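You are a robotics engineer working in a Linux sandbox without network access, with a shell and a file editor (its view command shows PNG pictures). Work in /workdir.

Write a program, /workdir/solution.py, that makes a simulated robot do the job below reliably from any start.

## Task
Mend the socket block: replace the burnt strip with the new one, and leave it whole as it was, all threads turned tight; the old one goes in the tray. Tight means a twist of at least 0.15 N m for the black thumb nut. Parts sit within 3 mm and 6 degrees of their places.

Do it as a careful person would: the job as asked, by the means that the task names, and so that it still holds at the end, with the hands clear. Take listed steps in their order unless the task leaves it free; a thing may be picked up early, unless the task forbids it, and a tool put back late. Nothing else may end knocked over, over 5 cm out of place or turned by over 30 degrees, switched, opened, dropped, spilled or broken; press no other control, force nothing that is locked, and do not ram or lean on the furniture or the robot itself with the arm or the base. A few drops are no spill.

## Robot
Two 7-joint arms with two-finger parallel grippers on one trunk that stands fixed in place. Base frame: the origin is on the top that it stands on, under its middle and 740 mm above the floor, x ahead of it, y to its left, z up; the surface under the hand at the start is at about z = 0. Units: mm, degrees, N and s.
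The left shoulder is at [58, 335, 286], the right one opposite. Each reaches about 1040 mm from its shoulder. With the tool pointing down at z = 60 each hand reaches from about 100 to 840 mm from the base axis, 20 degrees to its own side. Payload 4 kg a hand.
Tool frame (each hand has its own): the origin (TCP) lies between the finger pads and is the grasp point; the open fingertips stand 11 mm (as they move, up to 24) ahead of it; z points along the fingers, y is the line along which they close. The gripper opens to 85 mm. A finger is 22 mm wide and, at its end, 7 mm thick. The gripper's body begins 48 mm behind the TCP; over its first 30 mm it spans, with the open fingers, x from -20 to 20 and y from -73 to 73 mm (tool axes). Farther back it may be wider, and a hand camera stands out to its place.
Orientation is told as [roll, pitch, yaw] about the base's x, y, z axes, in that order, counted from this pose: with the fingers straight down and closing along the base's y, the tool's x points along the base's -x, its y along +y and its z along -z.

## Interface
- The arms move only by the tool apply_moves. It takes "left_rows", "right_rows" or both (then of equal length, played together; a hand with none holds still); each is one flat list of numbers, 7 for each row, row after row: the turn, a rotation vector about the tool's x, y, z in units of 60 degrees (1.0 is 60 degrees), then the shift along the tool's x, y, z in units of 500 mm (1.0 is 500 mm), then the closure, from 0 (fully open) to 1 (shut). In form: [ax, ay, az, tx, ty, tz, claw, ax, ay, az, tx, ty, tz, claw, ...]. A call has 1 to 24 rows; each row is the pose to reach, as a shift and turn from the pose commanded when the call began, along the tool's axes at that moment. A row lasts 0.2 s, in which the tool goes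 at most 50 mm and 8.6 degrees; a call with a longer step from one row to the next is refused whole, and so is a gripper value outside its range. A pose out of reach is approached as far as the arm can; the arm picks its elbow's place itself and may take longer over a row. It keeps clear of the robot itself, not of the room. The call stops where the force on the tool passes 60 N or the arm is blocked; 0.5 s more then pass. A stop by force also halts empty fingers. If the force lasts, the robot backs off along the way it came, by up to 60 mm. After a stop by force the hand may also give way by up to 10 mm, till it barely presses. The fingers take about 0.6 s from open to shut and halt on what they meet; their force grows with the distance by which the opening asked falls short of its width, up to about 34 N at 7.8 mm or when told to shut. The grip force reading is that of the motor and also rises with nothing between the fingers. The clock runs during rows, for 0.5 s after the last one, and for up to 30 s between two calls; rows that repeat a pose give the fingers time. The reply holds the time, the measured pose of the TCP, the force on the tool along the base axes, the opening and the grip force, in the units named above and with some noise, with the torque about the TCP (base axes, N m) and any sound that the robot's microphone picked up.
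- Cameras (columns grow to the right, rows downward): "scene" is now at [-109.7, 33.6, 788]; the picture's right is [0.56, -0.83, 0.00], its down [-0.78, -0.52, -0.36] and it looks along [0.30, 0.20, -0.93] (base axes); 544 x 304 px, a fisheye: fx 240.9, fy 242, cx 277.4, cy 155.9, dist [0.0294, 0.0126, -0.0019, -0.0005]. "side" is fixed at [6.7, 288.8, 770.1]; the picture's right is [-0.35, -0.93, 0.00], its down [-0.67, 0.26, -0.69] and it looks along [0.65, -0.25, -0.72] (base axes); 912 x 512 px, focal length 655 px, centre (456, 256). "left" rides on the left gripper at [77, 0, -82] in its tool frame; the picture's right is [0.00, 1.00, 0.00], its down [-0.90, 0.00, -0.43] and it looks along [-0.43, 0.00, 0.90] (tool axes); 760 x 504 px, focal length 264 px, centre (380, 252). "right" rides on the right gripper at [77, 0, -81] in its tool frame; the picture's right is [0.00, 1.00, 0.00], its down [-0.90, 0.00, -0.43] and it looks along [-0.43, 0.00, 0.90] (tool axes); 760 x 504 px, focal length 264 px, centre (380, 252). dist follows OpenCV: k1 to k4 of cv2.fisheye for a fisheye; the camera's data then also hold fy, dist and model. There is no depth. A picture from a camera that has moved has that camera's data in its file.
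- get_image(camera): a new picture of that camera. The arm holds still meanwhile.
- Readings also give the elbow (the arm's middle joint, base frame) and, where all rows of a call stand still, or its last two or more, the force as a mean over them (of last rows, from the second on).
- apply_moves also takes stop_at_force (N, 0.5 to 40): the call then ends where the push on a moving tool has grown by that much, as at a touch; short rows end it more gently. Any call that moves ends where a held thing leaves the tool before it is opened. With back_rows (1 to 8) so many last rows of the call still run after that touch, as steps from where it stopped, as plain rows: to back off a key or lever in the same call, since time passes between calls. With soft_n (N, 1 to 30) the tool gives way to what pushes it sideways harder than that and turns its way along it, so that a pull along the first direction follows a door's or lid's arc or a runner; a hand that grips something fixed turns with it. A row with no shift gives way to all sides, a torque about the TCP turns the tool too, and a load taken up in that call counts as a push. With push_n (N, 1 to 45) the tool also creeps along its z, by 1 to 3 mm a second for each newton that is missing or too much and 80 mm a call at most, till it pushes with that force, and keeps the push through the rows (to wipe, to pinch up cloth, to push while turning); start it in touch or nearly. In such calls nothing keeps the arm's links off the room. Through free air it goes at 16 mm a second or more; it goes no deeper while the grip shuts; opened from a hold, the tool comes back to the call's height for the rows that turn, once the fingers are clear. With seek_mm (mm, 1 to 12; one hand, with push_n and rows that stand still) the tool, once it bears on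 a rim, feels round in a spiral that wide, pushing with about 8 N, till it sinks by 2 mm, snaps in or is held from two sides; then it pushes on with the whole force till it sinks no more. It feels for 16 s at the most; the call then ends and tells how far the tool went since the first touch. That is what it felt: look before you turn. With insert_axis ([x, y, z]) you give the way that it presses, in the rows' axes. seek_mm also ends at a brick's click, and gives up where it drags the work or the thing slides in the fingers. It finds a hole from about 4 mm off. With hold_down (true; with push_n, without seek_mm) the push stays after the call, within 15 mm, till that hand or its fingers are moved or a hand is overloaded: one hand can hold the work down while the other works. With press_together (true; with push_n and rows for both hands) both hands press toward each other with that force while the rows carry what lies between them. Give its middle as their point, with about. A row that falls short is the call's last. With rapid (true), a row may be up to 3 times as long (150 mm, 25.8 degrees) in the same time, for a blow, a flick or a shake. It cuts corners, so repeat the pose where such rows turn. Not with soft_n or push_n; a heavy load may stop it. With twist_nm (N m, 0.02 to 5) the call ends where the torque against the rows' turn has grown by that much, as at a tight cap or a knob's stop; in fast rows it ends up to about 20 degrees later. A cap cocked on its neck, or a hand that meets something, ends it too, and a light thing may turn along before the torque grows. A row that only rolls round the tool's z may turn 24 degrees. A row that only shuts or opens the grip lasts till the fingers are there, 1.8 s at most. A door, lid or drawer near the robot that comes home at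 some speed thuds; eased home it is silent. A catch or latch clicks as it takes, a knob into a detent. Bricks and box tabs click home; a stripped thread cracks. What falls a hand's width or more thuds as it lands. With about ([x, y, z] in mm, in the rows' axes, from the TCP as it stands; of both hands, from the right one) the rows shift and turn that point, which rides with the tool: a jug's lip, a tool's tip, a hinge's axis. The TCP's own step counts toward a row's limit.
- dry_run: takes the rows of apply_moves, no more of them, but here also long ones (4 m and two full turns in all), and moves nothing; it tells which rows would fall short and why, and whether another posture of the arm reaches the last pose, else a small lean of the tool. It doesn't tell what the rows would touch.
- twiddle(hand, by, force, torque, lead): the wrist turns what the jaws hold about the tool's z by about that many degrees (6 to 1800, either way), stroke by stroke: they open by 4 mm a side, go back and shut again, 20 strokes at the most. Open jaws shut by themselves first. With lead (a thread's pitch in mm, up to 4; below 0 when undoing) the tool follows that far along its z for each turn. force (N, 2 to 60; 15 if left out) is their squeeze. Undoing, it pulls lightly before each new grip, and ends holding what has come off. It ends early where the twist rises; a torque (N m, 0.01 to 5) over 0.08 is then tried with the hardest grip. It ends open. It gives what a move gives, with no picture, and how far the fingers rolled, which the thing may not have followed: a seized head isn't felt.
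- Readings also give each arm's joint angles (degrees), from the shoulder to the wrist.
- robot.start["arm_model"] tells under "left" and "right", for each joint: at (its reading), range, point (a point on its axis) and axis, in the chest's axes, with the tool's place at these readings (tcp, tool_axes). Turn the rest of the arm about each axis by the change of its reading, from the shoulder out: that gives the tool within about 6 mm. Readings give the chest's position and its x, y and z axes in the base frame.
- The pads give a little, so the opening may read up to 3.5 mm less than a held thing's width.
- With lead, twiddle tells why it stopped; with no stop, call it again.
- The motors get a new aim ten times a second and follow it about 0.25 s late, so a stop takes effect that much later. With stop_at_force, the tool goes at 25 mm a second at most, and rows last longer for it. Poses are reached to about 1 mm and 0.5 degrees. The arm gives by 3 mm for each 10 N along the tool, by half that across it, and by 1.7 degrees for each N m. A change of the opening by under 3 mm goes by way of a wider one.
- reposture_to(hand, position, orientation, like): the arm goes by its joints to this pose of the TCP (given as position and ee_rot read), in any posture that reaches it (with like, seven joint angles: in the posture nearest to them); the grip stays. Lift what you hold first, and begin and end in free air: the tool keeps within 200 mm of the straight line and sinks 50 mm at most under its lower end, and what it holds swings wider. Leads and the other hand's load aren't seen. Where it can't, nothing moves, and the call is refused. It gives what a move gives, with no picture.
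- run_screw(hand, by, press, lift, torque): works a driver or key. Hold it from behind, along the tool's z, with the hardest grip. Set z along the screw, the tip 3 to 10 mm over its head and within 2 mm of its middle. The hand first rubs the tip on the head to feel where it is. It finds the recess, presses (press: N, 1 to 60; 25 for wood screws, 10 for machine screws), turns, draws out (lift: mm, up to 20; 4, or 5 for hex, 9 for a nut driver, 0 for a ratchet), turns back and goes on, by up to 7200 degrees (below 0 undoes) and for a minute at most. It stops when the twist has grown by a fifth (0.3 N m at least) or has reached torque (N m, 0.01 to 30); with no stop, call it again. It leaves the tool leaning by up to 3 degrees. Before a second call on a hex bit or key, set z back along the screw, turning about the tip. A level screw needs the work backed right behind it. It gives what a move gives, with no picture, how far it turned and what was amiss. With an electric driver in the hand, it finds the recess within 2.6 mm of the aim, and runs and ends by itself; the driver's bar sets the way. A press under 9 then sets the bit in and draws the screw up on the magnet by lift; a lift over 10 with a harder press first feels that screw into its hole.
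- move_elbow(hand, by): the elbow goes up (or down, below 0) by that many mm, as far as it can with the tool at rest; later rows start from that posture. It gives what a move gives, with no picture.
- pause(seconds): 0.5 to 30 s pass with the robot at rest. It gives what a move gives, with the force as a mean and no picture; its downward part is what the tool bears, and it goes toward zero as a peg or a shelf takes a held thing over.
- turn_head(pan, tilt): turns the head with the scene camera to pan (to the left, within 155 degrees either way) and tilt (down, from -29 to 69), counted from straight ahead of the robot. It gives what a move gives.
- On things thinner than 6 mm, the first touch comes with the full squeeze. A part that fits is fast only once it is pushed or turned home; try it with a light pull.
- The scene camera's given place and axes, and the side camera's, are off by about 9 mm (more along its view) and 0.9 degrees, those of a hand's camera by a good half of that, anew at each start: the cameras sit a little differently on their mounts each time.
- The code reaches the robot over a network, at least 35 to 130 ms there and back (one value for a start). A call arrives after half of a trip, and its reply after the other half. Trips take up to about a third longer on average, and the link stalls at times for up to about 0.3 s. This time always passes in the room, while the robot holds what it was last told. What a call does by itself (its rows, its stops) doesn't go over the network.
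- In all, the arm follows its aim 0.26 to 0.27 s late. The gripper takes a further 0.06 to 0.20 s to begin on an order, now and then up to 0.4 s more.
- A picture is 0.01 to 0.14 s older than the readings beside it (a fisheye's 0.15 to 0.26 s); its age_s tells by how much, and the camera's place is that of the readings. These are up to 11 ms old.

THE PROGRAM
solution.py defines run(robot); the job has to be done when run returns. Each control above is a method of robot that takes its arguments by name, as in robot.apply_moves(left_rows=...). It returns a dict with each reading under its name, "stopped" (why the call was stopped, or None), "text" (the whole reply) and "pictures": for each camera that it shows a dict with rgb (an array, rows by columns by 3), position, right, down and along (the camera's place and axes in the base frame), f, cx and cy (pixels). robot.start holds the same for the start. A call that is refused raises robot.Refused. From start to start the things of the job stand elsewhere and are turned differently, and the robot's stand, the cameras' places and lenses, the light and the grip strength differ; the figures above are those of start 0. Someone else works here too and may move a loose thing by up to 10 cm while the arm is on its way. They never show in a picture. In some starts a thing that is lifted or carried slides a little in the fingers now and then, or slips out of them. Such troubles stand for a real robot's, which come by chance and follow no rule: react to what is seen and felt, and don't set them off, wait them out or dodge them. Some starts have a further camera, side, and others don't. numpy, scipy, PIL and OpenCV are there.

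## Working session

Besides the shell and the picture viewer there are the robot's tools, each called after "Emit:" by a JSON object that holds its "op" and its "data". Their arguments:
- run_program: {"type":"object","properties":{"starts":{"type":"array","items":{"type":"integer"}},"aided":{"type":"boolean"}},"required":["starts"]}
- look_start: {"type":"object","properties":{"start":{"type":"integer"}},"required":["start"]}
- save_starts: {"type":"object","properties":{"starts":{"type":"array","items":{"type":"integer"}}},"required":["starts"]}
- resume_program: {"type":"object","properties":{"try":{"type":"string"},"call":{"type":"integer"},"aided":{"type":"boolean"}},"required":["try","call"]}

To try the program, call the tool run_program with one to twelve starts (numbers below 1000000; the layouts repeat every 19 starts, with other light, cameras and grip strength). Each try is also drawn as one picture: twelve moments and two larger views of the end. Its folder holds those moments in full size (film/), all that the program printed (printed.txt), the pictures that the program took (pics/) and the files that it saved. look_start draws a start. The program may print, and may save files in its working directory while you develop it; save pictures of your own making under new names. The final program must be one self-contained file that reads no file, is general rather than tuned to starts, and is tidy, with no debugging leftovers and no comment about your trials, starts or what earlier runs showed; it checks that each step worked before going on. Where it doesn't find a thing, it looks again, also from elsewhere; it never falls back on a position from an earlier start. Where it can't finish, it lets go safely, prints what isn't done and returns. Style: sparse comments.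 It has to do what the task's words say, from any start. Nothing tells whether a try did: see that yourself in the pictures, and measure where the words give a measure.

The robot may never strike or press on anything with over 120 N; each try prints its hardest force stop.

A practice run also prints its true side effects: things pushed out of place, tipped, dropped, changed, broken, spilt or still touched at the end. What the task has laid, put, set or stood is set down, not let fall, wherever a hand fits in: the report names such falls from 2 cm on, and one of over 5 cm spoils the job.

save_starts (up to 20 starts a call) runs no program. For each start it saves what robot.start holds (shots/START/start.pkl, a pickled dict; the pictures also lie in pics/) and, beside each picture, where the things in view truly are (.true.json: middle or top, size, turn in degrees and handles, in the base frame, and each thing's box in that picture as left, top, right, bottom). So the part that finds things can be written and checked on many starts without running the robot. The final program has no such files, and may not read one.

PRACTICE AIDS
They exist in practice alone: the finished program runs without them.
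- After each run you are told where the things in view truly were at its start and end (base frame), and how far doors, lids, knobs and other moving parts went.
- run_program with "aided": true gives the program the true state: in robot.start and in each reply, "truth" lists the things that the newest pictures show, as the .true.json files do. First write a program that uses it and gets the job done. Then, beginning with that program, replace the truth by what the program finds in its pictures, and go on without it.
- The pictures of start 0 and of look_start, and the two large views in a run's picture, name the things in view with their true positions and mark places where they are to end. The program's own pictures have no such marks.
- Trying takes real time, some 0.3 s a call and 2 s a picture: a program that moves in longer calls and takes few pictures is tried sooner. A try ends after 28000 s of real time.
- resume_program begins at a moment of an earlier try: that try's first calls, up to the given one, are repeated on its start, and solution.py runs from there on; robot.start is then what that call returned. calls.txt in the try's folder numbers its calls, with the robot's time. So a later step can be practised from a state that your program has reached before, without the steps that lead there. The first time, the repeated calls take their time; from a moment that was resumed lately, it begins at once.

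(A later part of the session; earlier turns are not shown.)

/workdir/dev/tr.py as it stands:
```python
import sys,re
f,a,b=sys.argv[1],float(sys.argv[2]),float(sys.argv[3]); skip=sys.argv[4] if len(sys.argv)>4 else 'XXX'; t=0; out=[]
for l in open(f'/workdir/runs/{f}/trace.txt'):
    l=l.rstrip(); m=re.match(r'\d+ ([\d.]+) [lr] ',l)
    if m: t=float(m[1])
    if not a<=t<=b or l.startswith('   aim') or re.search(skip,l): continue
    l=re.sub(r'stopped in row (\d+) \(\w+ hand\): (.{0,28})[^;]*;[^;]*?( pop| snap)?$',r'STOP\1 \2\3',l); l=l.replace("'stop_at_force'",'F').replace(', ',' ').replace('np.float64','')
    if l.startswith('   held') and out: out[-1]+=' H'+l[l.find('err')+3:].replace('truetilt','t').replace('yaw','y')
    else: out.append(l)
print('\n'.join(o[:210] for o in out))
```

```bash
cd /workdir; ls; ls src dev | head -120; wc -l src/*.py
```

```text
dev
pics
runs
shots
solution.py
src
src_014
src_016
src_020
src_022
src_023
src_027
src_028
src_030
src_040
src_045
src_046
start0
tools_layout.py
dev:
allfake.sh
b3.py
b4.py
b6.py
b7.py
b8.py
build.sh
c1.py
c2.py
cal0.py
col.py
d1.py
d5.py
d6.py
d7.py
d8.py
d9.py
d_job_truth.py
data.py
e1.py
e10.py
e11.py
e2.py
e3.py
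e4.py
e5.py
e6.py
e7.py
e8.py
e9.py
fake.py
k1.py
k2.py
k3.py
k4.py
k5.py
k6.py
kin.py
lib0.py
lib1.py
m1.py
m2.py
m3.py
mk.sh
model.py
mont.py
o2.py
ortho.py
ov.py
ov2.py
pr.sh
q9.py
r1.py
r2.py
r3.py
st1.py
stress.py
sub.py
t1.py
t2.py
t3.py
t4.py
t5.py
t6.py
t_core.py
tr.py
u1.py
u2.py
u3.py
u4.py
u5.py
x_116.py
x_b.py
x_b1.py
x_b2.py
x_b5.py
x_cov.py
x_model.py
x_nut.py
x_roll.py
x_roll2.py
x_slip.py
x_slip0.py
x_stat.py
x_state.py
x_strip.py

src:
a_core.py
b_parts.py
c_sight.py
c_truth.py
d_job.py
z_dev.py
   400 src/a_core.py
   130 src/b_parts.py
   319 src/c_sight.py
    40 src/c_truth.py
  1091 src/d_job.py
   106 src/z_dev.py
  2086 total
```

```bash
cd /workdir; python3 dev/tr.py 052_start156 1313 1580 'aim|held|picture|view|confirm|settle' | cut -c1-220 | head -80
```

```text
## 1321   study tray True [-278.4 -151.3   10. ] -175.10 tilt 0.0 err [-0.4 -0.2  0.2] yaw -0.1 truetilt 0
## 1321   located tray [-278.4 -151.3   10. ] -175.10 tilt 0.0 err [-0.4 -0.2  0.2] yaw -0.1 truetilt 0
## 1325   block [654.2  69.4   0.2] 0.03
## 1334   study burnt strip True [-282.3   13.1   10. ] 0.60 tilt 0.0 err [-0.1  0.3 -3.8] yaw 0.6 truetilt 90
## 1334   located burnt strip [-282.3   13.1   10. ] 0.60 tilt 0.0 err [-0.1  0.3 -3.8] yaw 0.6 truetilt 90
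535 1341.0 l travel<reach_for<take  p[337.3 84.6 84.9] w32.4 g0 f[0.1 0.1 -0.2] tq[0.0 0.02 0.03]
542 1348.2 l descend<reach_for<take {F: 8} p[336.2 82.5 37.2] w32.4 g0 f[1.0 -0.9 0.2] tq[0.0 -0.02 0.01]
543 1349.4 l grip<close_on<take  p[335.8 81.3 37.6] w14.5 g31 f[-0.19 0.36 0.2] tq[0.02 -0.02 -0.02]
544 1351.3 l comes_free<carry<set_down  p[336.3 81.1 42.9] w14.5 g31 f[-0.03 0.08 -0.46] tq[0.01 0.03 0.0]
545 1352.3 l carry<set_down<discard_strip  p[336.7 81.2 54.5] w14.5 g31 f[0.3 -0.4 0.7] tq[-0.01 0.05 0.0]
546 1353.7 l carry<set_down<discard_strip  p[337.5 -12.3 55.5] w14.5 g31 f[-0.7 -0.9 0.5] tq[0.01 0.04 0.02]
547 1354.5 l carry<set_down<discard_strip  p[337.8 -15.6 65.1] w14.5 g31 f[0.2 1.0 -0.4] tq[0.04 0.03 0.02]
548 1355.3 l carry<set_down<discard_strip  p[337.4 -20.6 74.6] w14.5 g31 f[0.3 -0.4 0.2] tq[0.02 0.01 0.0]
549 1356.3 l carry<set_down<discard_strip  p[338.3 -65.1 74.1] w14.5 g30 f[-0.1 -0.1 -0.6] tq[0.0 -0.01 0.01]
550 1357.1 l carry<set_down<discard_strip  p[339.8 -69.0 65.0] w14.5 g31 f[1.1 0.4 -1.3] tq[0.01 0.04 0.02]
551 1357.9 l carry<set_down<discard_strip  p[339.8 -72.2 64.4] w14.5 g31 f[-0.2 0.1 -1.1] tq[0.01 -0.01 -0.01]
552 1358.7 l carry<set_down<discard_strip  p[340.6 -76.5 55.1] w14.5 g31 f[0.5 0.5 -1.4] tq[0.03 0.0 -0.02]
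553 1359.4 l carry<set_down<discard_strip  p[339.9 -84.2 55.4] w14.5 g31 f[0.3 -1.4 0.2] tq[0.0 0.02 -0.02]
554 1361.8 l touch_down<set_down<discard_strip {F: 3} p[339.7 -84.3 41.3] w14.5 g31 f[0.4 0.0 0.4] tq[-0.02 0.07 0.0] STOP9 the force on the tool change
## 1362   touch -0.30
555 1363.0 l grip<let_go<set_down  p[339.6 -84.2 41.4] w32.1 g0 f[0.05 -0.02 0.23] tq[0.0 0.0 -0.02]
556 1364.3 l back_off<let_go<set_down  p[339.7 -85.7 87.6] w32.1 g0 f[0.0 0.4 0.4] tq[-0.01 -0.03 0.01]
## 1376   study burnt strip True [-260.8 -199.2   13.6] 6.00 tilt 5.3 err [ 16.8 -49.    1.3] yaw 1.0 truetilt 90
## 1376   located burnt strip [-260.8 -199.2   13.6] 6.00 tilt 5.3 err [ 16.8 -49.    1.3] yaw 1.0 truetilt 90
## 1385   located tray [-279.  -151.1   10. ] -175.30 tilt 0.0 err [-0.7  0.1  0.2] yaw -0.2 truetilt 0
## 1385 Setback: the burnt strip is not in the tray.
570 1386.3 r travel<rest<recover  p[389.8 -288.3 481.7] w20.1 g0 f[0.1 0.2 -0.5] tq[-0.01 -0.01 0.01]
## 1388   located tray [-279.1 -151.2   10. ] -175.20 tilt 0.0 err [-0.9  0.   0.2] yaw -0.2 truetilt 0
## 1392   block [654.3  69.2   0.2] 0.05
## 1395   located burnt strip [-262.7 -198.9   13.5] 6.00 tilt 5.3 err [ 15.1 -49.    1.1] yaw 1.0 truetilt 90
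580 1398.1 l travel<drag<rescue  p[315.7 -136.4 92.7] w0.0 g25 f[-0.2 1.1 -0.2] tq[0.05 -0.02 0.0]
583 1402.4 l drag<rescue<take {F: 2} p[315.6 -139.1 49.8] w0.0 g25 f[-0.4 -0.2 0.6] tq[-0.01 -0.03 0.06] STOP10 the force on the tool change
584 1404.8 l drag<rescue<take {'push_n': 4} p[327.7 -171.5 37.5] w0.0 g25 f[-0.6 1.1 -1.4] tq[-0.01 -0.01 0.0]
585 1406.1 l back_off<drag<rescue  p[327.5 -169.7 83.9] w0.0 g25 f[0.3 -0.1 -1.2] tq[0.02 -0.01 0.01]
## 1406 Setback: the burnt strip lay awkwardly.
586 1407.1 l grip<recover  p[327.5 -169.8 83.8] w9.9 g0 f[-0.19 -0.13 -0.18] tq[-0.01 0.02 0.05]
587 1408.3 l back_off<recover  p[326.4 -171.6 128.6] w9.9 g0 f[-0.7 -0.8 0.2] tq[-0.02 -0.01 -0.01]
588 1409.1 r travel<rest<recover  p[389.8 -288.2 481.7] w20.1 g0 f[0.2 1.2 -0.1] tq[0.03 0.01 0.01]
## 1417   study tray True [-279. -154.   10.] -173.90 tilt 0.0 err [-0.5 -0.1  0.2] yaw 0.1 truetilt 0
## 1417   located tray [-279. -154.   10.] -173.90 tilt 0.0 err [-0.5 -0.1  0.2] yaw 0.1 truetilt 0
## 1421   block [654.1  69.3   0.2] 0.04
## 1428   study burnt strip True [-261.1 -201.2   16.1] 6.80 tilt 3.7 err [ 17.6 -48.1   3.8] yaw 0.8 truetilt 90
## 1428   located burnt strip [-261.1 -201.2   16.1] 6.80 tilt 3.7 err [ 17.6 -48.1   3.8] yaw 0.8 truetilt 90
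608 1433.8 l travel<drag<rescue  p[318.1 -141.5 105.9] w0.0 g25 f[1.0 -0.5 0.8] tq[0.04 0.0 0.0]
611 1439.0 l drag<rescue<take {F: 2} p[316.9 -140.0 55.7] w0.0 g25 f[-0.5 0.7 0.8] tq[-0.03 0.01 -0.02] STOP14 the force on the tool change
612 1441.4 l drag<rescue<take {'push_n': 4} p[321.7 -175.3 41.0] w0.0 g25 f[0.5 -1.2 0.4] tq[-0.02 0.0 0.0]
613 1442.6 l back_off<drag<rescue  p[321.8 -176.1 87.3] w0.0 g25 f[0.8 -0.6 0.1] tq[-0.01 0.01 0.03]
## 1443 Setback: the burnt strip lay awkwardly.
614 1444.3 l grip<recover  p[321.7 -176.2 86.9] w9.9 g0 f[-0.01 0.04 0.18] tq[0.01 -0.01 -0.01]
615 1445.5 l back_off<recover  p[320.8 -175.4 132.9] w9.9 g0 f[0.5 1.0 0.2] tq[0.03 -0.02 -0.02]
616 1446.3 r travel<rest<recover  p[389.8 -288.2 481.5] w20.1 g0 f[-0.1 -0.1 0.1] tq[0.0 0.03 -0.02]
## 1450   located tray [-278.5 -153.9   10. ] -174.00 tilt 0.0 err [-0.3  0.2  0.2] yaw 0.1 truetilt 0
## 1454   block [654.2  69.4   0.2] 0.04
## 1460   study burnt strip True [-259.6 -201.4   15.2] 7.00 tilt 4.5 err [ 19.3 -48.1   2.9] yaw 1.0 truetilt 90
## 1460   located burnt strip [-259.6 -201.4   15.2] 7.00 tilt 4.5 err [ 19.3 -48.1   2.9] yaw 1.0 truetilt 90
630 1467.2 l travel<drag<rescue  p[320.3 -140.7 107.0] w0.0 g25 f[0.9 0.7 0.3] tq[0.0 0.05 -0.02]
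632 1472.0 l drag<rescue<take {F: 2} p[318.4 -141.6 53.2] w0.0 g25 f[-0.5 -0.4 0.4] tq[-0.03 -0.01 0.01] STOP16 the force on the tool change
633 1474.4 l drag<rescue<take {'push_n': 4} p[322.5 -176.4 37.9] w0.0 g25 f[0.0 -0.4 0.7] tq[0.04 0.0 -0.01]
634 1475.6 l back_off<drag<rescue  p[322.5 -176.6 83.7] w0.0 g24 f[-0.4 -0.1 -0.4] tq[0.0 0.04 0.02]
## 1476 Setback: the burnt strip lay awkwardly.
635 1476.6 l grip<recover  p[322.5 -176.6 83.6] w9.8 g0 f[-0.02 -0.02 0.18] tq[0.0 0.01 0.03]
636 1477.8 l back_off<recover  p[321.8 -176.5 128.2] w9.8 g0 f[0.1 -0.3 0.0] tq[0.04 0.01 0.0]
637 1478.6 r travel<rest<recover  p[389.8 -288.2 481.5] w20.1 g0 f[0.8 0.1 0.5] tq[0.01 0.05 0.01]
## 1482   located tray [-279.  -153.6   10. ] -174.20 tilt 0.0 err [-0.7  0.6  0.2] yaw -0.1 truetilt 0
## 1486   block [654.2  69.4   0.2] 0.02
## 1496   study burnt strip True [-260.1 -201.    16.5] 6.90 tilt 5.1 err [ 18.8 -47.7   4.1] yaw 0.9 truetilt 90
## 1496   located burnt strip [-260.1 -201.    16.5] 6.90 tilt 5.1 err [ 18.8 -47.7   4.1] yaw 0.9 truetilt 90
## 1496   rescue tilt 5 grip [-348.8 -211.8   58. ] head 7 lean 0 open 19 end [-371.2 -163.3   47.4] head 6 lean 5 left 0 cpu 209
651 1503.4 l travel<reach_for<rescue  p[304.6 -142.6 103.7] w19.2 g0 f[0.1 0.7 0.3] tq[0.02 0.03 -0.01]
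## 1506 Setback: the burnt strip is no longer where it was.
655 1507.2 l grip<recover  p[305.3 -141.9 76.4] w29.2 g0 f[0.02 0.04 -0.12] tq[0.01 -0.01 -0.03]
656 1508.4 l back_off<recover  p[304.9 -141.3 121.5] w29.2 g0 f[1.1 0.2 0.7] tq[0.01 -0.02 -0.03]
657 1509.2 r travel<rest<recover  p[389.8 -288.2 481.5] w20.1 g0 f[0.2 -1.2 0.6] tq[0.0 0.01 -0.03]
## 1513   located tray [-279.  -153.9   10. ] -174.10 tilt 0.0 err [-0.7  0.4  0.2] yaw -0.1 truetilt 0
## 1516   block [654.1  69.4   0.2] 0.03
## 1523   study burnt strip True [-259.9 -204.2    2.7] 3.00 tilt 10.0 err [ 19.5 -50.7  -9.7] yaw -2.9 truetilt 90
## 1523   located burnt strip [-259.9 -204.2    2.7] 3.00 tilt 10.0 err [ 19.5 -50.7  -9.7] yaw -2.9 truetilt 90
671 1529.5 l travel<drag<rescue  p[472.5 -129.2 75.3] w0.0 g24 f[0.0 0.1 0.4] tq[0.02 0.05 0.03]
674 1533.9 l drag<rescue<take {F: 2} p[471.9 -131.8 33.8] w0.0 g24 f[0.2 -0.6 1.5] tq[0.02 0.02 -0.02] STOP10 the force on the tool change
675 1536.3 l drag<rescue<take {'push_n': 4} p[483.1 -163.4 23.8] w0.0 g24 f[-1.1 4.0 8.1] tq[0.11 0.06 -0.02]
```

```bash
cd /workdir; cat src/b_parts.py; cat src/c_sight.py
```

```text
# ---------------------------------------------------------------- the things

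class Look:
    """What shows of a thing in one colour: convex pieces, each added to (1) or cut from (0) those before."""

    def __init__(self, colour, *pieces):
        self.colour, self.pieces = colour, pieces
        self.corners = np.vstack([corners for corners, _ in pieces])

    def repeated(self, shifts):
        return Look(self.colour, *[(corners + shift, solid) for shift in shifts for corners, solid in self.pieces])

    def placed(self, pose):
        return Look(self.colour, *[(pose.at(corners), solid) for corners, solid in self.pieces])


class Kind:
    """A sort of thing: its size, sharp marks and rougher outline, how the fingers take it, and how it may tip over."""

    def __init__(self, name, size, marks, outline=(), held=0, opening=0, clear=0, grips=(0,), period=180, tipped=(),
                 walls=()):
        self.name, self.size, self.period, self.walls = name, size, period, walls or [box(*size)]
        self.marks, self.looks, self.tipped = marks, [*marks, *outline], tipped
        self.held, self.opening, self.clear, self.grips = held, opening, clear, grips
        length, width, height = size
        self.long, self.thin = length > 100, width < 20
        self.step, self.sides = (2., period) if self.long else (1.5, min(period, 90))
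        along, across = (np.linspace(4 - d / 2, d / 2 - 4, int(d // 14) + 2) for d in (length, width))
        self.balls = np.array([(x, y, z, 4) for x in along for y in across for z in (4, height - 4)])
        if period < 90:
            self.balls[:, :2] /= np.maximum(1, norm(self.balls[:, :2]) / along[-1])[:, None]

    def foot(self, pose):
        """The point under the thing's middle that is as low as its lowest."""
        return np.r_[pose.at(UP * self.size[2] / 2)[:2], placed(pose, self.balls)[:, 2].min() - 4]

    def among(self, pose, others):
        return any(norm((self.foot(pose) - self.foot(other))[:2]) < .6 * self.size[1] for other in others)

    def upright(self, pose):
        return pose if self.long else flat(self.foot(pose), pose.heading)

    def squared(self, pose, across, point):
        """The pose that pads closing along this axis turn the thing to."""
        side = max((pose.R @ spin(UP * turn)[:, 1] for turn in range(0, 360, self.sides)), key=across.dot)
        axis = np.cross(side, across) + 1e-9
        R = spin(axis / norm(axis) * angle_about(axis / norm(axis), side, across))
        return Pose(point + R @ (pose.p - point), R @ pose.R)

    def showing(self, pose):
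        return min([(0 * UP, self.marks), *self.tipped], key=lambda lie: abs(norm(lie[0]) - pose.tilt))[1]

    def fills(self, width, spare=4):
        return -4 < width - self.held < spare


# Places in the block's frame, whose origin is on the table.
OUTLETS, STUDS, CHANNEL = (70, 0, -70), (131, -131), 14
BOARD_TOP, BASE_TOP, OUTLET_FOOT, COVER_TOP, OUTLET_TOP, STUD_TOP = 10, 18, 34, 42, 52, 54
BOARD = np.array([(-410, -200), (410, 80)])
FIXTURES = {'base': ((300, 56, 16.5), 0, 0), 'walls': ((212, 49, 22), 0, 0), 'posts': ((300, 40, 37), 0, 0),
            'plug': ((38, 26, 28), -88, 60), 'prongs': ((20, 16, 22), -61, 60),
            'cord': ((90, 7, 17), -152, 60), 'cord bend': ((20, 60, 17), -189, 30), 'cord end': ((40, 7, 20), -170, 0),
            **{f'stud {u}': ((18, 18, STUD_TOP), u, 0) for u in STUDS},
            **{f'cleat {u}': ((32, 76, 16), u, 0) for u in (-144, 144)}}
TRAY_FLOOR = 4
PITCH, THREAD = 1., 6.
TIGHT, FIRM = .22, .33

PINS = Look('pin', *[(piece + ACROSS * side * v, 1) for side in (-1, 1)
                     for piece, v in ((rounded(4.4, 4.4, 2.2, 18, 18), 9.4), (box(7.8, 1.8, 18, 18), 6.2))])
FACE = Look('white', (rounded(42, 38, 4, 18, 18), 1))
FLANK = Look('grey', (rounded(50, 46, 2, 4), 1), (rounded(42, 38, 4, 18), 1))
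PLATE = Look('white', (rounded(50, 46, 2, 0), 1), (box(14, 8, 0), 0))
SLOT = Look('pin', (box(14, 8, 0), 1))
CROWN = Look('slate', (rounded(24.6, 24.6, 12.3, 15, 15, 5), 1), (rounded(6.4, 6.4, 3.2, 15, 15, 4), 0))
KNOB = Look('black', (rounded(24.6, 24.6, 12.3, 15, 3, 5), 1), (rounded(16, 16, 8, 3, 0, 4), 1))
SHELL = Look('orange', (rounded(300, 58, 3, 24), 1), *[(box(42.5, 38.5, 24, 24) + AHEAD * u, 0) for u in OUTLETS])
INSERTS = [box(39, 8, 10.5, 10.5) + AHEAD * u for u in OUTLETS]
RIBS = [box(length, 12, 15, 10) + AHEAD * u for u, length in ((-95, 10), (-35, 30), (35, 30), (95, 10))]
SEATS = [(u, 0, OUTLET_FOOT) for u in OUTLETS]

NUT = Kind('thumb nut', (26, 26, 15), [CROWN], [KNOB], held=25, opening=40, clear=2, period=15,
           tipped=[(AHEAD * 25, [KNOB, CROWN]), (AHEAD * 90, [KNOB])])
COVER = Kind('cover', (300, 58, 24), [SHELL], held=58, opening=78, clear=9)
OUTLET = Kind('outlet', (50, 46, 18), [PINS], [FACE], held=38, opening=56, clear=8.5,
              tipped=[(AHEAD * 30, [PINS, FACE]), (ACROSS * 30, [PINS, FACE]), (AHEAD * 180, [SLOT, PLATE]),
                      (AHEAD * 106, [FLANK]), (ACROSS * 106, [FLANK])])
NEW = Kind('new strip', (200, 12, 15), [Look('red', (box(200, 12, 10), 1), *product(INSERTS, [0]), *product(RIBS, [1])),
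                                        Look('brass', *product(INSERTS, [1]), *product(RIBS, [0]))],
           held=12, opening=30, clear=8.2, grips=(-35, 35))
BURNT = Kind('burnt strip', (200, 12, 15), [Look('scorched', *product(INSERTS, [1]), *product(RIBS, [0]))],
             held=12, opening=22, clear=8.2, grips=(-35, 35))
TRAY = Kind('tray', (240, 85, 22), [Look('grey', (np.vstack([rounded(240, 85, 9, 22, 22), box(228, 74, 0)]), 1))],
            walls=[box(240, 85, TRAY_FLOOR - 2), *[box(240, 8, 22) + ACROSS * v for v in (-38.5, 38.5)],
                   *[box(8, 85, 22) + AHEAD * u for u in (-116, 116)]])
BASE = Kind('base of the block', (300, 58, BASE_TOP), [Look('grey', (box(300, 58, BASE_TOP, BOARD_TOP), 1))])
BLOCK = Kind('socket block', (300, 58, OUTLET_TOP), [PINS.repeated(SEATS)], [FACE.repeated(SEATS)])
LEAFLET = Look('paper', (np.array([(x, y, z) for x in (-210., 210.) for y, z in ((96, 0), (-96, 0), (-39, 265))]), 1))


def rolled_over(strip, colour):
    """The other ways in which a strip may lie, each with the turns that tip it back toward its foot."""
    bar = Look(colour, (box(200, 12, 10), 1), *product(RIBS, [1]))
    lies = ((90, (200, 15, 12), (0, 7.5, 6), [-62]), (-90, (200, 15, 12), (0, -7.5, 6), [62]),
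            (180, strip.size, (0, 0, 15), [-55, 55]))
    return {Kind(strip.name, size, [bar.placed(Pose(shift, spin(AHEAD * roll)))], held=size[1], opening=32, clear=3,
                 grips=strip.grips): turns for roll, size, shift, turns in lies}


ROLLED, SCRAP = rolled_over(NEW, 'red'), rolled_over(BURNT, 'charred')


class Part:
    """A thing with its place in the block's frame, its pose as last known and a spot to put it down on."""

    def __init__(self, kind, home, fallen=()):
        self.kind, self.lies, self.home = kind, [kind, *fallen], flat(home)
        self.pose = self.spot = None
        self.steady = False

    def solid(self, pose=None):
        return Solid((pose or self.pose).at(box(*self.kind.size)))


def board_inset(block, points):
    """How far inside the repair board's edge the points lie."""
    local = block.local(points)[..., :2]
    return np.minimum(local - BOARD[0], BOARD[1] - local).min(-1)


# ---------------------------------------------------------------- seeing

# Which of a thing's own three shifts and three turns a fit may change.
LYING, LEVELLED, TILTED, FREE, SUNK = [0, 1, 5], [0, 1, 2, 5], [0, 1, 2, 4, 5], [0, 1, 2, 3, 4, 5], [1, 2]


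def ramp(value, low, high):
    return np.clip((value - low) / (high - low), 0, 1)


def finger_hulls(width):
    tip, half = tip_ahead(width), width / 2
    pad = [(x, half + y, tip - z) for x in (-11, 11) for y, z in ((0, 0), (7.5, 0), (0, 38), (14, 38))]
    links = [(x, half + y, tip - z) for x in (-18, 18) for y, z in ((0, 38), (20, 40), (28, 52))]
    links += [(x, y, z) for x in (-20, 20) for y, z in ((0, -85), (46 + width / 4, -58), (45, -100))]
    return [np.array(hull) * (1, side, 1) for hull in (pad, links) for side in (-1, 1)] + [box(44, 70, -55, -100)]


class Shot:
    """A picture and its camera. Colours are counted from that of the wood in it."""

    def __init__(self, picture):
        self.given = Pose(picture['position'], np.array([picture[axis] for axis in ('right', 'down', 'along')]).T)
        self.camera = self.given
        self.focal = np.array([picture['f'], picture.get('fy', picture['f'])])
        self.centre = np.array([picture['cx'], picture['cy']]) - .5
        self.fisheye = picture['dist'] if picture.get('model') == 'fisheye' else None
        rgb = np.float32(picture['rgb']) + 4
        sample = np.log(rgb[::4, ::4].reshape(-1, 3))
        sample = sample[sample[:, 1] > np.log(40)]
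        tint, wood = sample - sample[:, 1:2], np.array([.14, 0, -.3])
        for within in (.16, .1, .08):
            near = norm(tint - wood) < within
            wood = np.median(tint[near], axis=0)
        self.rgb = rgb / np.float32(np.exp(wood + np.median(sample[near, 1])))
        self.seen, self.maps = np.ones(rgb.shape[:2], bool), {}

    def colour(self, name):
        if name not in self.maps:
            r, g, b = np.moveaxis(self.rgb, 2, 0)

            def pin():
                around = cv2.morphologyEx(self.rgb, cv2.MORPH_CLOSE, np.ones((21, 21)))
                return (ramp(1 - g / around[..., 1], .1, .6) * ramp(around[..., 1], .75, .9)
                        * ramp(around[..., 2] / around[..., 0], 1.15, 1.3) * ramp(b / r, 1.05, 1.2))
            self.maps[name] = {
                'red': lambda: ramp(r / g, 1.2, 2.2) * ramp(b / g, .7, .95),
                'brass': lambda: ramp(b / g, .85, .55) * ramp(r / g, 1.8, 1.3),
                'orange': lambda: ramp(r - g, .08, .22) * ramp(b / g, 1.25, 1.1),
                'grey': lambda: ramp(b / r, 1.08, 1.35),
                'paper': lambda: ramp(b / r, 1.08, 1.3) * ramp(g, .9, 1.15),
                'white': lambda: ramp(b / r, 1.08, 1.3) * ramp(g, 1.1, 1.4),
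                'slate': lambda: ramp(b / r, 1.1, 1.45) * ramp(g, .12, .26) * ramp(g, .9, .7),
                'black': lambda: ramp(2.5 * r - 1.5 * b, .6, .25) * ramp(g, .9, .65),
                'scorched': lambda: ramp(b / r, 1.25, .95) * ramp(r, .65, .5),
                'charred': lambda: ramp(g, .52, .38) * ramp(b / r, 1.05, 1.3) * ramp(b / r, 1.68, 1.52),
                'wood': lambda: ramp(np.hypot(np.log(r / g), np.log(b / g)), .24, .16) * ramp(g, .45, .6),
                'light': lambda: g, 'pin': pin}[name]()
        return self.maps[name]

    def pixels(self, points):
        local = self.camera.local(points)
        if self.fisheye is None:
            return local[..., :2] / np.maximum(local[..., 2:], 1e-3) * self.focal + self.centre
        out = norm(local[..., :2])[..., None] + 1e-9
        angle = np.arctan2(out, local[..., 2:])
        bent = angle * np.polyval([*self.fisheye[::-1], 1], angle ** 2)
        return local[..., :2] / out * bent * self.focal + self.centre

    def around(self, corners, margin, stride=1):
        """The pixels, as columns and rows, of the box around these points."""
        pixels, size = self.pixels(corners), self.seen.shape[::-1]
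        low, high = (np.clip(end, 0, size).astype(int) for end in (pixels.min(0) - margin, pixels.max(0) + margin))
        return np.mgrid[low[0]:high[0]:stride, low[1]:high[1]:stride].reshape(2, -1).T

    def depth(self, pieces, pose, pixels):
        """How many pixels deep inside the outline of the pieces each pixel lies."""
        rays, depth = (pixels - self.centre) / self.focal, np.full(len(pixels), -99.)
        for corners, solid in pieces:
            planes = ConvexHull(np.vstack([self.camera.local(pose.at(corners)), np.zeros(3)])).equations
            sides = planes[np.abs(planes[:, 3]) < 1e-6]
            sides = sides / norm(sides[:, :2])[:, None] * self.focal[0]
            outside = (sides[:, :2] @ rays.T + sides[:, 2:3]).max(0)
            depth = np.maximum(depth, -outside) if solid else np.minimum(depth, outside)
        return depth

    def hide(self, corners, pose, margin=2):
        pixels = self.around(pose.at(corners), margin)
        column, row = pixels[self.depth([(corners, 1)], pose, pixels) > -margin].T
        self.seen[row, column] = False

    def sample(self, colour, points):
        """The colour's strength at these points of the room, and whether they are in view."""
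        pixels = np.float32(self.pixels(points).clip(-9, 9999))
        return [cv2.remap(np.float32(image), pixels, None, cv2.INTER_LINEAR)
                for image in (self.colour(colour) * self.seen, self.seen)]


def fit(looks, shots, pose, ways, blurs=(3., 1.5, .7)):
    """Moves the pose till the looks cover their colours in the shots."""
    def moved(x):
        change = np.zeros(6)
        change[ways] = x
        return pose @ Pose(change[:3], spin(change[3:]))
    x = np.zeros(len(ways))
    for blur in blurs:
        bands = []
        for look, shot in product(looks, shots):
            pixels = shot.around(moved(x).at(look.corners), 4 * blur, 1 + int(blur / 1.4))
            pixels = pixels[np.abs(shot.depth(look.pieces, moved(x), pixels)) < 2.5 * blur + 1]
            pixels = pixels[shot.seen[pixels[:, 1], pixels[:, 0]]]
            image = cv2.GaussianBlur(shot.colour(look.colour), (0, 0), blur)
            bands.append((look, shot, pixels, image[pixels[:, 1], pixels[:, 0]]))

        def misfit(x):
            return np.concatenate([expit(shot.depth(look.pieces, moved(x), pixels) / (.6 * blur + .15)) - seen
                                   for look, shot, pixels, seen in bands] + [.05 * x])
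        x = least_squares(misfit, x, bounds=(-50, 50), loss='soft_l1', f_scale=.25, x_scale='jac', ftol=1e-4,
                          max_nfev=10).x
    return moved(x)


def compared(look, shots, pose):
    """For the pixels in view in and around the look: how deep inside they lie, and the strength of its colour."""
    samples = []
    for shot in shots:
        pixels = shot.around(pose.at(look.corners), 5)
        depth = shot.depth(look.pieces, pose, pixels)
        near = shot.seen[pixels[:, 1], pixels[:, 0]] & (depth > -4)
        samples.append((depth[near], shot.colour(look.colour)[pixels[near, 1], pixels[near, 0]]))
    return np.hstack(samples)


def agreement(look, shots, pose):
    """How well, from 0 to 1, the look and its border match the colour, and what share of it is in view."""
    depth, image = compared(look, shots, pose)
    both = np.array([expit(depth / .4), image])
    inside, border = (2 * a @ b / max(a @ a + b @ b, 1) for a, b in (both, 1 - both[:, depth < 4]))
    spread = pose.at(np.linspace(look.corners.min(0), look.corners.max(0), 20)[None])
    return min(inside, border + .15), max(shot.sample(look.colour, spread)[1].mean() for shot in shots)


def explained(look, shots, pose):
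    """How much of its colour the look accounts for, less what it claims in vain."""
    depth, image = compared(look, shots, pose)
    return np.sum(image[depth > 0] - .4)


def plan(look, heading, step, border):
    """The look as it shows from straight above, less a border that has to be free of its colour."""
    size = int((norm(look.corners[:, :2]).max() + border) / step) + 2
    image = np.zeros((2 * size + 1, 2 * size + 1), np.uint8)
    for corners, solid in look.pieces:
        points = np.int32((flat(np.zeros(3), heading).at(corners)[:, :2] / step + size) * 16)
        cv2.fillConvexPoly(image, cv2.convexHull(points), solid, shift=4)
    zone = cv2.dilate(image, cv2.getStructuringElement(cv2.MORPH_ELLIPSE, (2 * round(border / step) + 1,) * 2))
    return np.float32(image / image.sum() - (zone - image) / min(image.sum(), (zone - image).sum()))


def overhead(colour, shots, points):
    """The colour's strength at a grid of points, as a mean over the shots that show them."""
    strength, seen = np.sum([shot.sample(colour, points) for shot in shots], axis=0)
    return strength / np.maximum(seen, 1)


def square(radius, step):
    line = np.arange(-radius, radius + step, step)
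    return np.dstack([*np.meshgrid(line, line), np.zeros((len(line), len(line)))])


def sightings(looks, shots, middle, radius, step, count=4, period=180):
    """The likeliest level poses for the looks within the radius, the best first."""
    reach, border = max(norm(look.corners[:, :2]).max() for look in looks), 3 * step
    offsets = square(radius + reach + border, step)
    maps = [overhead(look.colour, shots, middle + offsets + UP * look.corners[:, 2].max()) for look in looks]
    best, turn = np.full(maps[0].shape, -9.), np.zeros(maps[0].shape)
    for heading in np.arange(0, period, np.degrees(2.5 * step / reach)):
        score = np.mean([cv2.filter2D(image, -1, plan(look, heading, step, border), borderType=cv2.BORDER_CONSTANT)
                         for look, image in zip(looks, maps)], axis=0)
        best, turn = np.maximum(best, score), np.where(score > best, heading, turn)
    best[norm(offsets) > radius] = -9
    for _ in range(count):
        at = np.unravel_index(best.argmax(), best.shape)
        if best[at] > .1:
            yield flat(middle + offsets[at], turn[at])
        best[norm(offsets - offsets[at]) < 12 * step] = -9


def confirm(kind, shots, guess, ways=LYING):
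    """The thing's pose next to the guess, and how surely it is there."""
    marks = kind.showing(guess)
    # Strips and cover look much alike one outlet further along.
    fits = {u: fit(marks, shots, guess @ Pose(AHEAD * u), ways) for u in (OUTLETS if kind.long and kind.held else [0])}
    pose = fits[max(fits, key=lambda u: explained(marks[0], shots, fits[u]) * (.97 if u else 1))]
    match, shown = agreement(marks[0], shots, pose)
    return pose, match * ramp(shown, .3, .6)


def find(kind, shots, near, radius, others=(), ways=LYING):
    """The pose of such a thing within the radius, on the same level and none of the others; or None."""
    pose, sure = confirm(kind, shots, near, ways)
    if sure > .78 and norm((pose.p - near.p)[:2]) < 6:
        return pose
    found = []
    for guess in sightings(kind.looks, shots, near.p, radius, kind.step):
        if not kind.among(guess, others):
            guess = flat(guess.p, near.heading + wrap(guess.heading - near.heading, kind.period))
            pose, sure = confirm(kind, shots, guess, ways)
            if sure > .7 and pose.p[2] > -25:
                found.append((sure - norm(pose.p - near.p) / 3000, pose))
    return max(found, key=lambda entry: entry[0])[1] if found else None


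def find_tipped(kind, shots, near, radius, others, least=.75):
    """The pose of such a thing that lies tipped over within the radius of the point; or None."""
    found = []
    for turn, marks in kind.tipped:
        lie = Pose(np.zeros(3), spin(turn))
        lie = lie.moved(-kind.foot(lie))
        # A bare outline is tried both ways round, has to match much better than marks do, and counts for less.
        bare = marks[0] in (KNOB, FLANK)
        guesses = sightings([look.placed(lie) for look in marks], shots[:1], near, radius, kind.step, period=360)
        for guess, about in product(guesses, (0, 180) if bare else (0,)):
            if not kind.among(guess, others):
                pose = fit(marks, shots, fit(marks, shots[:1], guess.turned(about) @ lie, FREE, (5., 2.5)), FREE)
                match, shown = agreement(marks[0], shots, pose)
                if (match > (.93 if bare else least) and shown > .6 and abs(pose.tilt - norm(turn)) < 32
                        and norm(kind.foot(pose) - guess.p) < 40 and not kind.among(pose, others)):
                    support = sum(agreement(look, shots, pose)[0] > .85 for look in marks[1:])
                    found.append((match + .03 * support - bare, pose if pose.tilt > 6 else flat(pose.p, pose.heading)))
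    return max(found, key=lambda entry: entry[0])[1] if found else None


def collar_up(shots, nut):
    """Whether what seems a nut's top is its underside, where the collar shades the ring around it."""
    ring = spin(np.outer(range(0, 360, 15), UP))[None, :, 0]
    inner, outer = (np.median(overhead('light', shots, nut.at(ring * radius + UP * 15))) for radius in (5.8, 9.6))
    return outer < .92 * inner


def rough_blocks(shots):
    """Where the block may be, going by its orange cover and white outlets; each points away from the robot."""
    looks = [SHELL.repeated([UP * BASE_TOP]), Look('paper', *FACE.repeated(SEATS).pieces)]
    for pose in sightings(looks, shots, AHEAD * 300, 900, 4., 2):
        yield flat(pose.p, bearing(pose.p) + wrap(pose.heading - bearing(pose.p), 180))


def find_leaflet(shots, block):
    """The standing leaflet's pose, going by the edge of its front on the table; or None."""
    edge = [Look(colour, (box(420, 36, 0) + ACROSS * v, 1)) for colour, v in (('paper', -18), ('wood', 18))]
    found = []
    for foot in sightings(edge, shots, block.p, 600, 6., period=360):
        pose = fit([LEAFLET], shots, foot @ Pose(-ACROSS * 96), LYING, (8., 4., 2.))
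        if overhead('wood', shots, pose.at([[(-230, 70, 0), (230, 70, 0)]])).max() > .4:
            found.append((agreement(LEAFLET, shots, pose)[0], pose))
    sure, pose = max(found, key=lambda entry: entry[0], default=(0, None))
    return pose if sure > .7 else None


def bare_wood(shots, block):
    """A test of whether the shots show nothing but wood at given points."""
    radius, step = 500, 2.
    points = block.at(square(radius, step) + UP * BOARD_TOP / 2)
    wood = np.max([shot.sample('wood', points)[0] for shot in shots], axis=0)
    wood = cv2.medianBlur(np.uint8(wood > .5), 5)

    def bare(points):
        column, row = ((block.local(points)[:, :2] + radius) / step).astype(int).clip(0, len(wood) - 1).T
        return wood[row, column] > 0
    return bare


class Eyes:
    def __init__(self, rig):
        self.rig, self.hidden = rig, {}
        self.first = {name: Shot(picture) for name, picture in rig.robot.start['pictures'].items()}
        self.mounts = {arm: Pose(np.zeros(3)) for arm in rig.arms}
        for arm in rig.arms:
            self.prepare(self.first[arm.side], arm)

    def picture(self, camera):
        return Shot(self.rig.ask('get_image', camera=camera)['pictures'][camera])

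    def shoot(self, arm):
        self.rig.call('pause', seconds=.5)
        return self.prepare(self.picture(arm.side), arm)

    def prepare(self, shot, arm):
        shot.camera = shot.given @ self.mounts[arm]
        for corners in finger_hulls(arm.width):
            shot.hide(corners, arm.pose)
        for corners, pose in self.hidden.values():
            shot.hide(corners, pose, 6)
        return shot

    def calibrate(self, arm, shots, block):
        """Works out how the camera sits on its hand, and where the block is, from the outlets' pin holes."""
        pins, marks = np.array([(0, -8, 18), (0, 8, 18)]), []
        for shot, seat in product(shots, SEATS):
            outlet = find(OUTLET, [shot], block @ flat(seat), 25, ways=LEVELLED)
            if outlet is not None:
                marks.append((shot, pins + seat, shot.pixels(outlet.at(pins))))
        if len(marks) < 10:
            raise Setback('the outlets do not show well enough')

        def misfit(x):
            for shot in shots:
                shot.camera = shot.given @ Pose(x[:3], spin(x[3:6]))
            pose = block @ flat(x[6:9], x[9])
            misses = [(shot.pixels(pose.at(points)) - pixels).ravel() for shot, points, pixels in marks]
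            return np.concatenate([*misses, [.5 * x[8]]])
        x = least_squares(misfit, np.zeros(10), loss='soft_l1', f_scale=.3).x
        if np.median(np.abs(misfit(x))) > .5:
            raise Setback('the views of the block do not agree')
        self.mounts[arm] = Pose(x[:3], spin(x[3:6]))
        return block @ flat(x[6:9], x[9])
```

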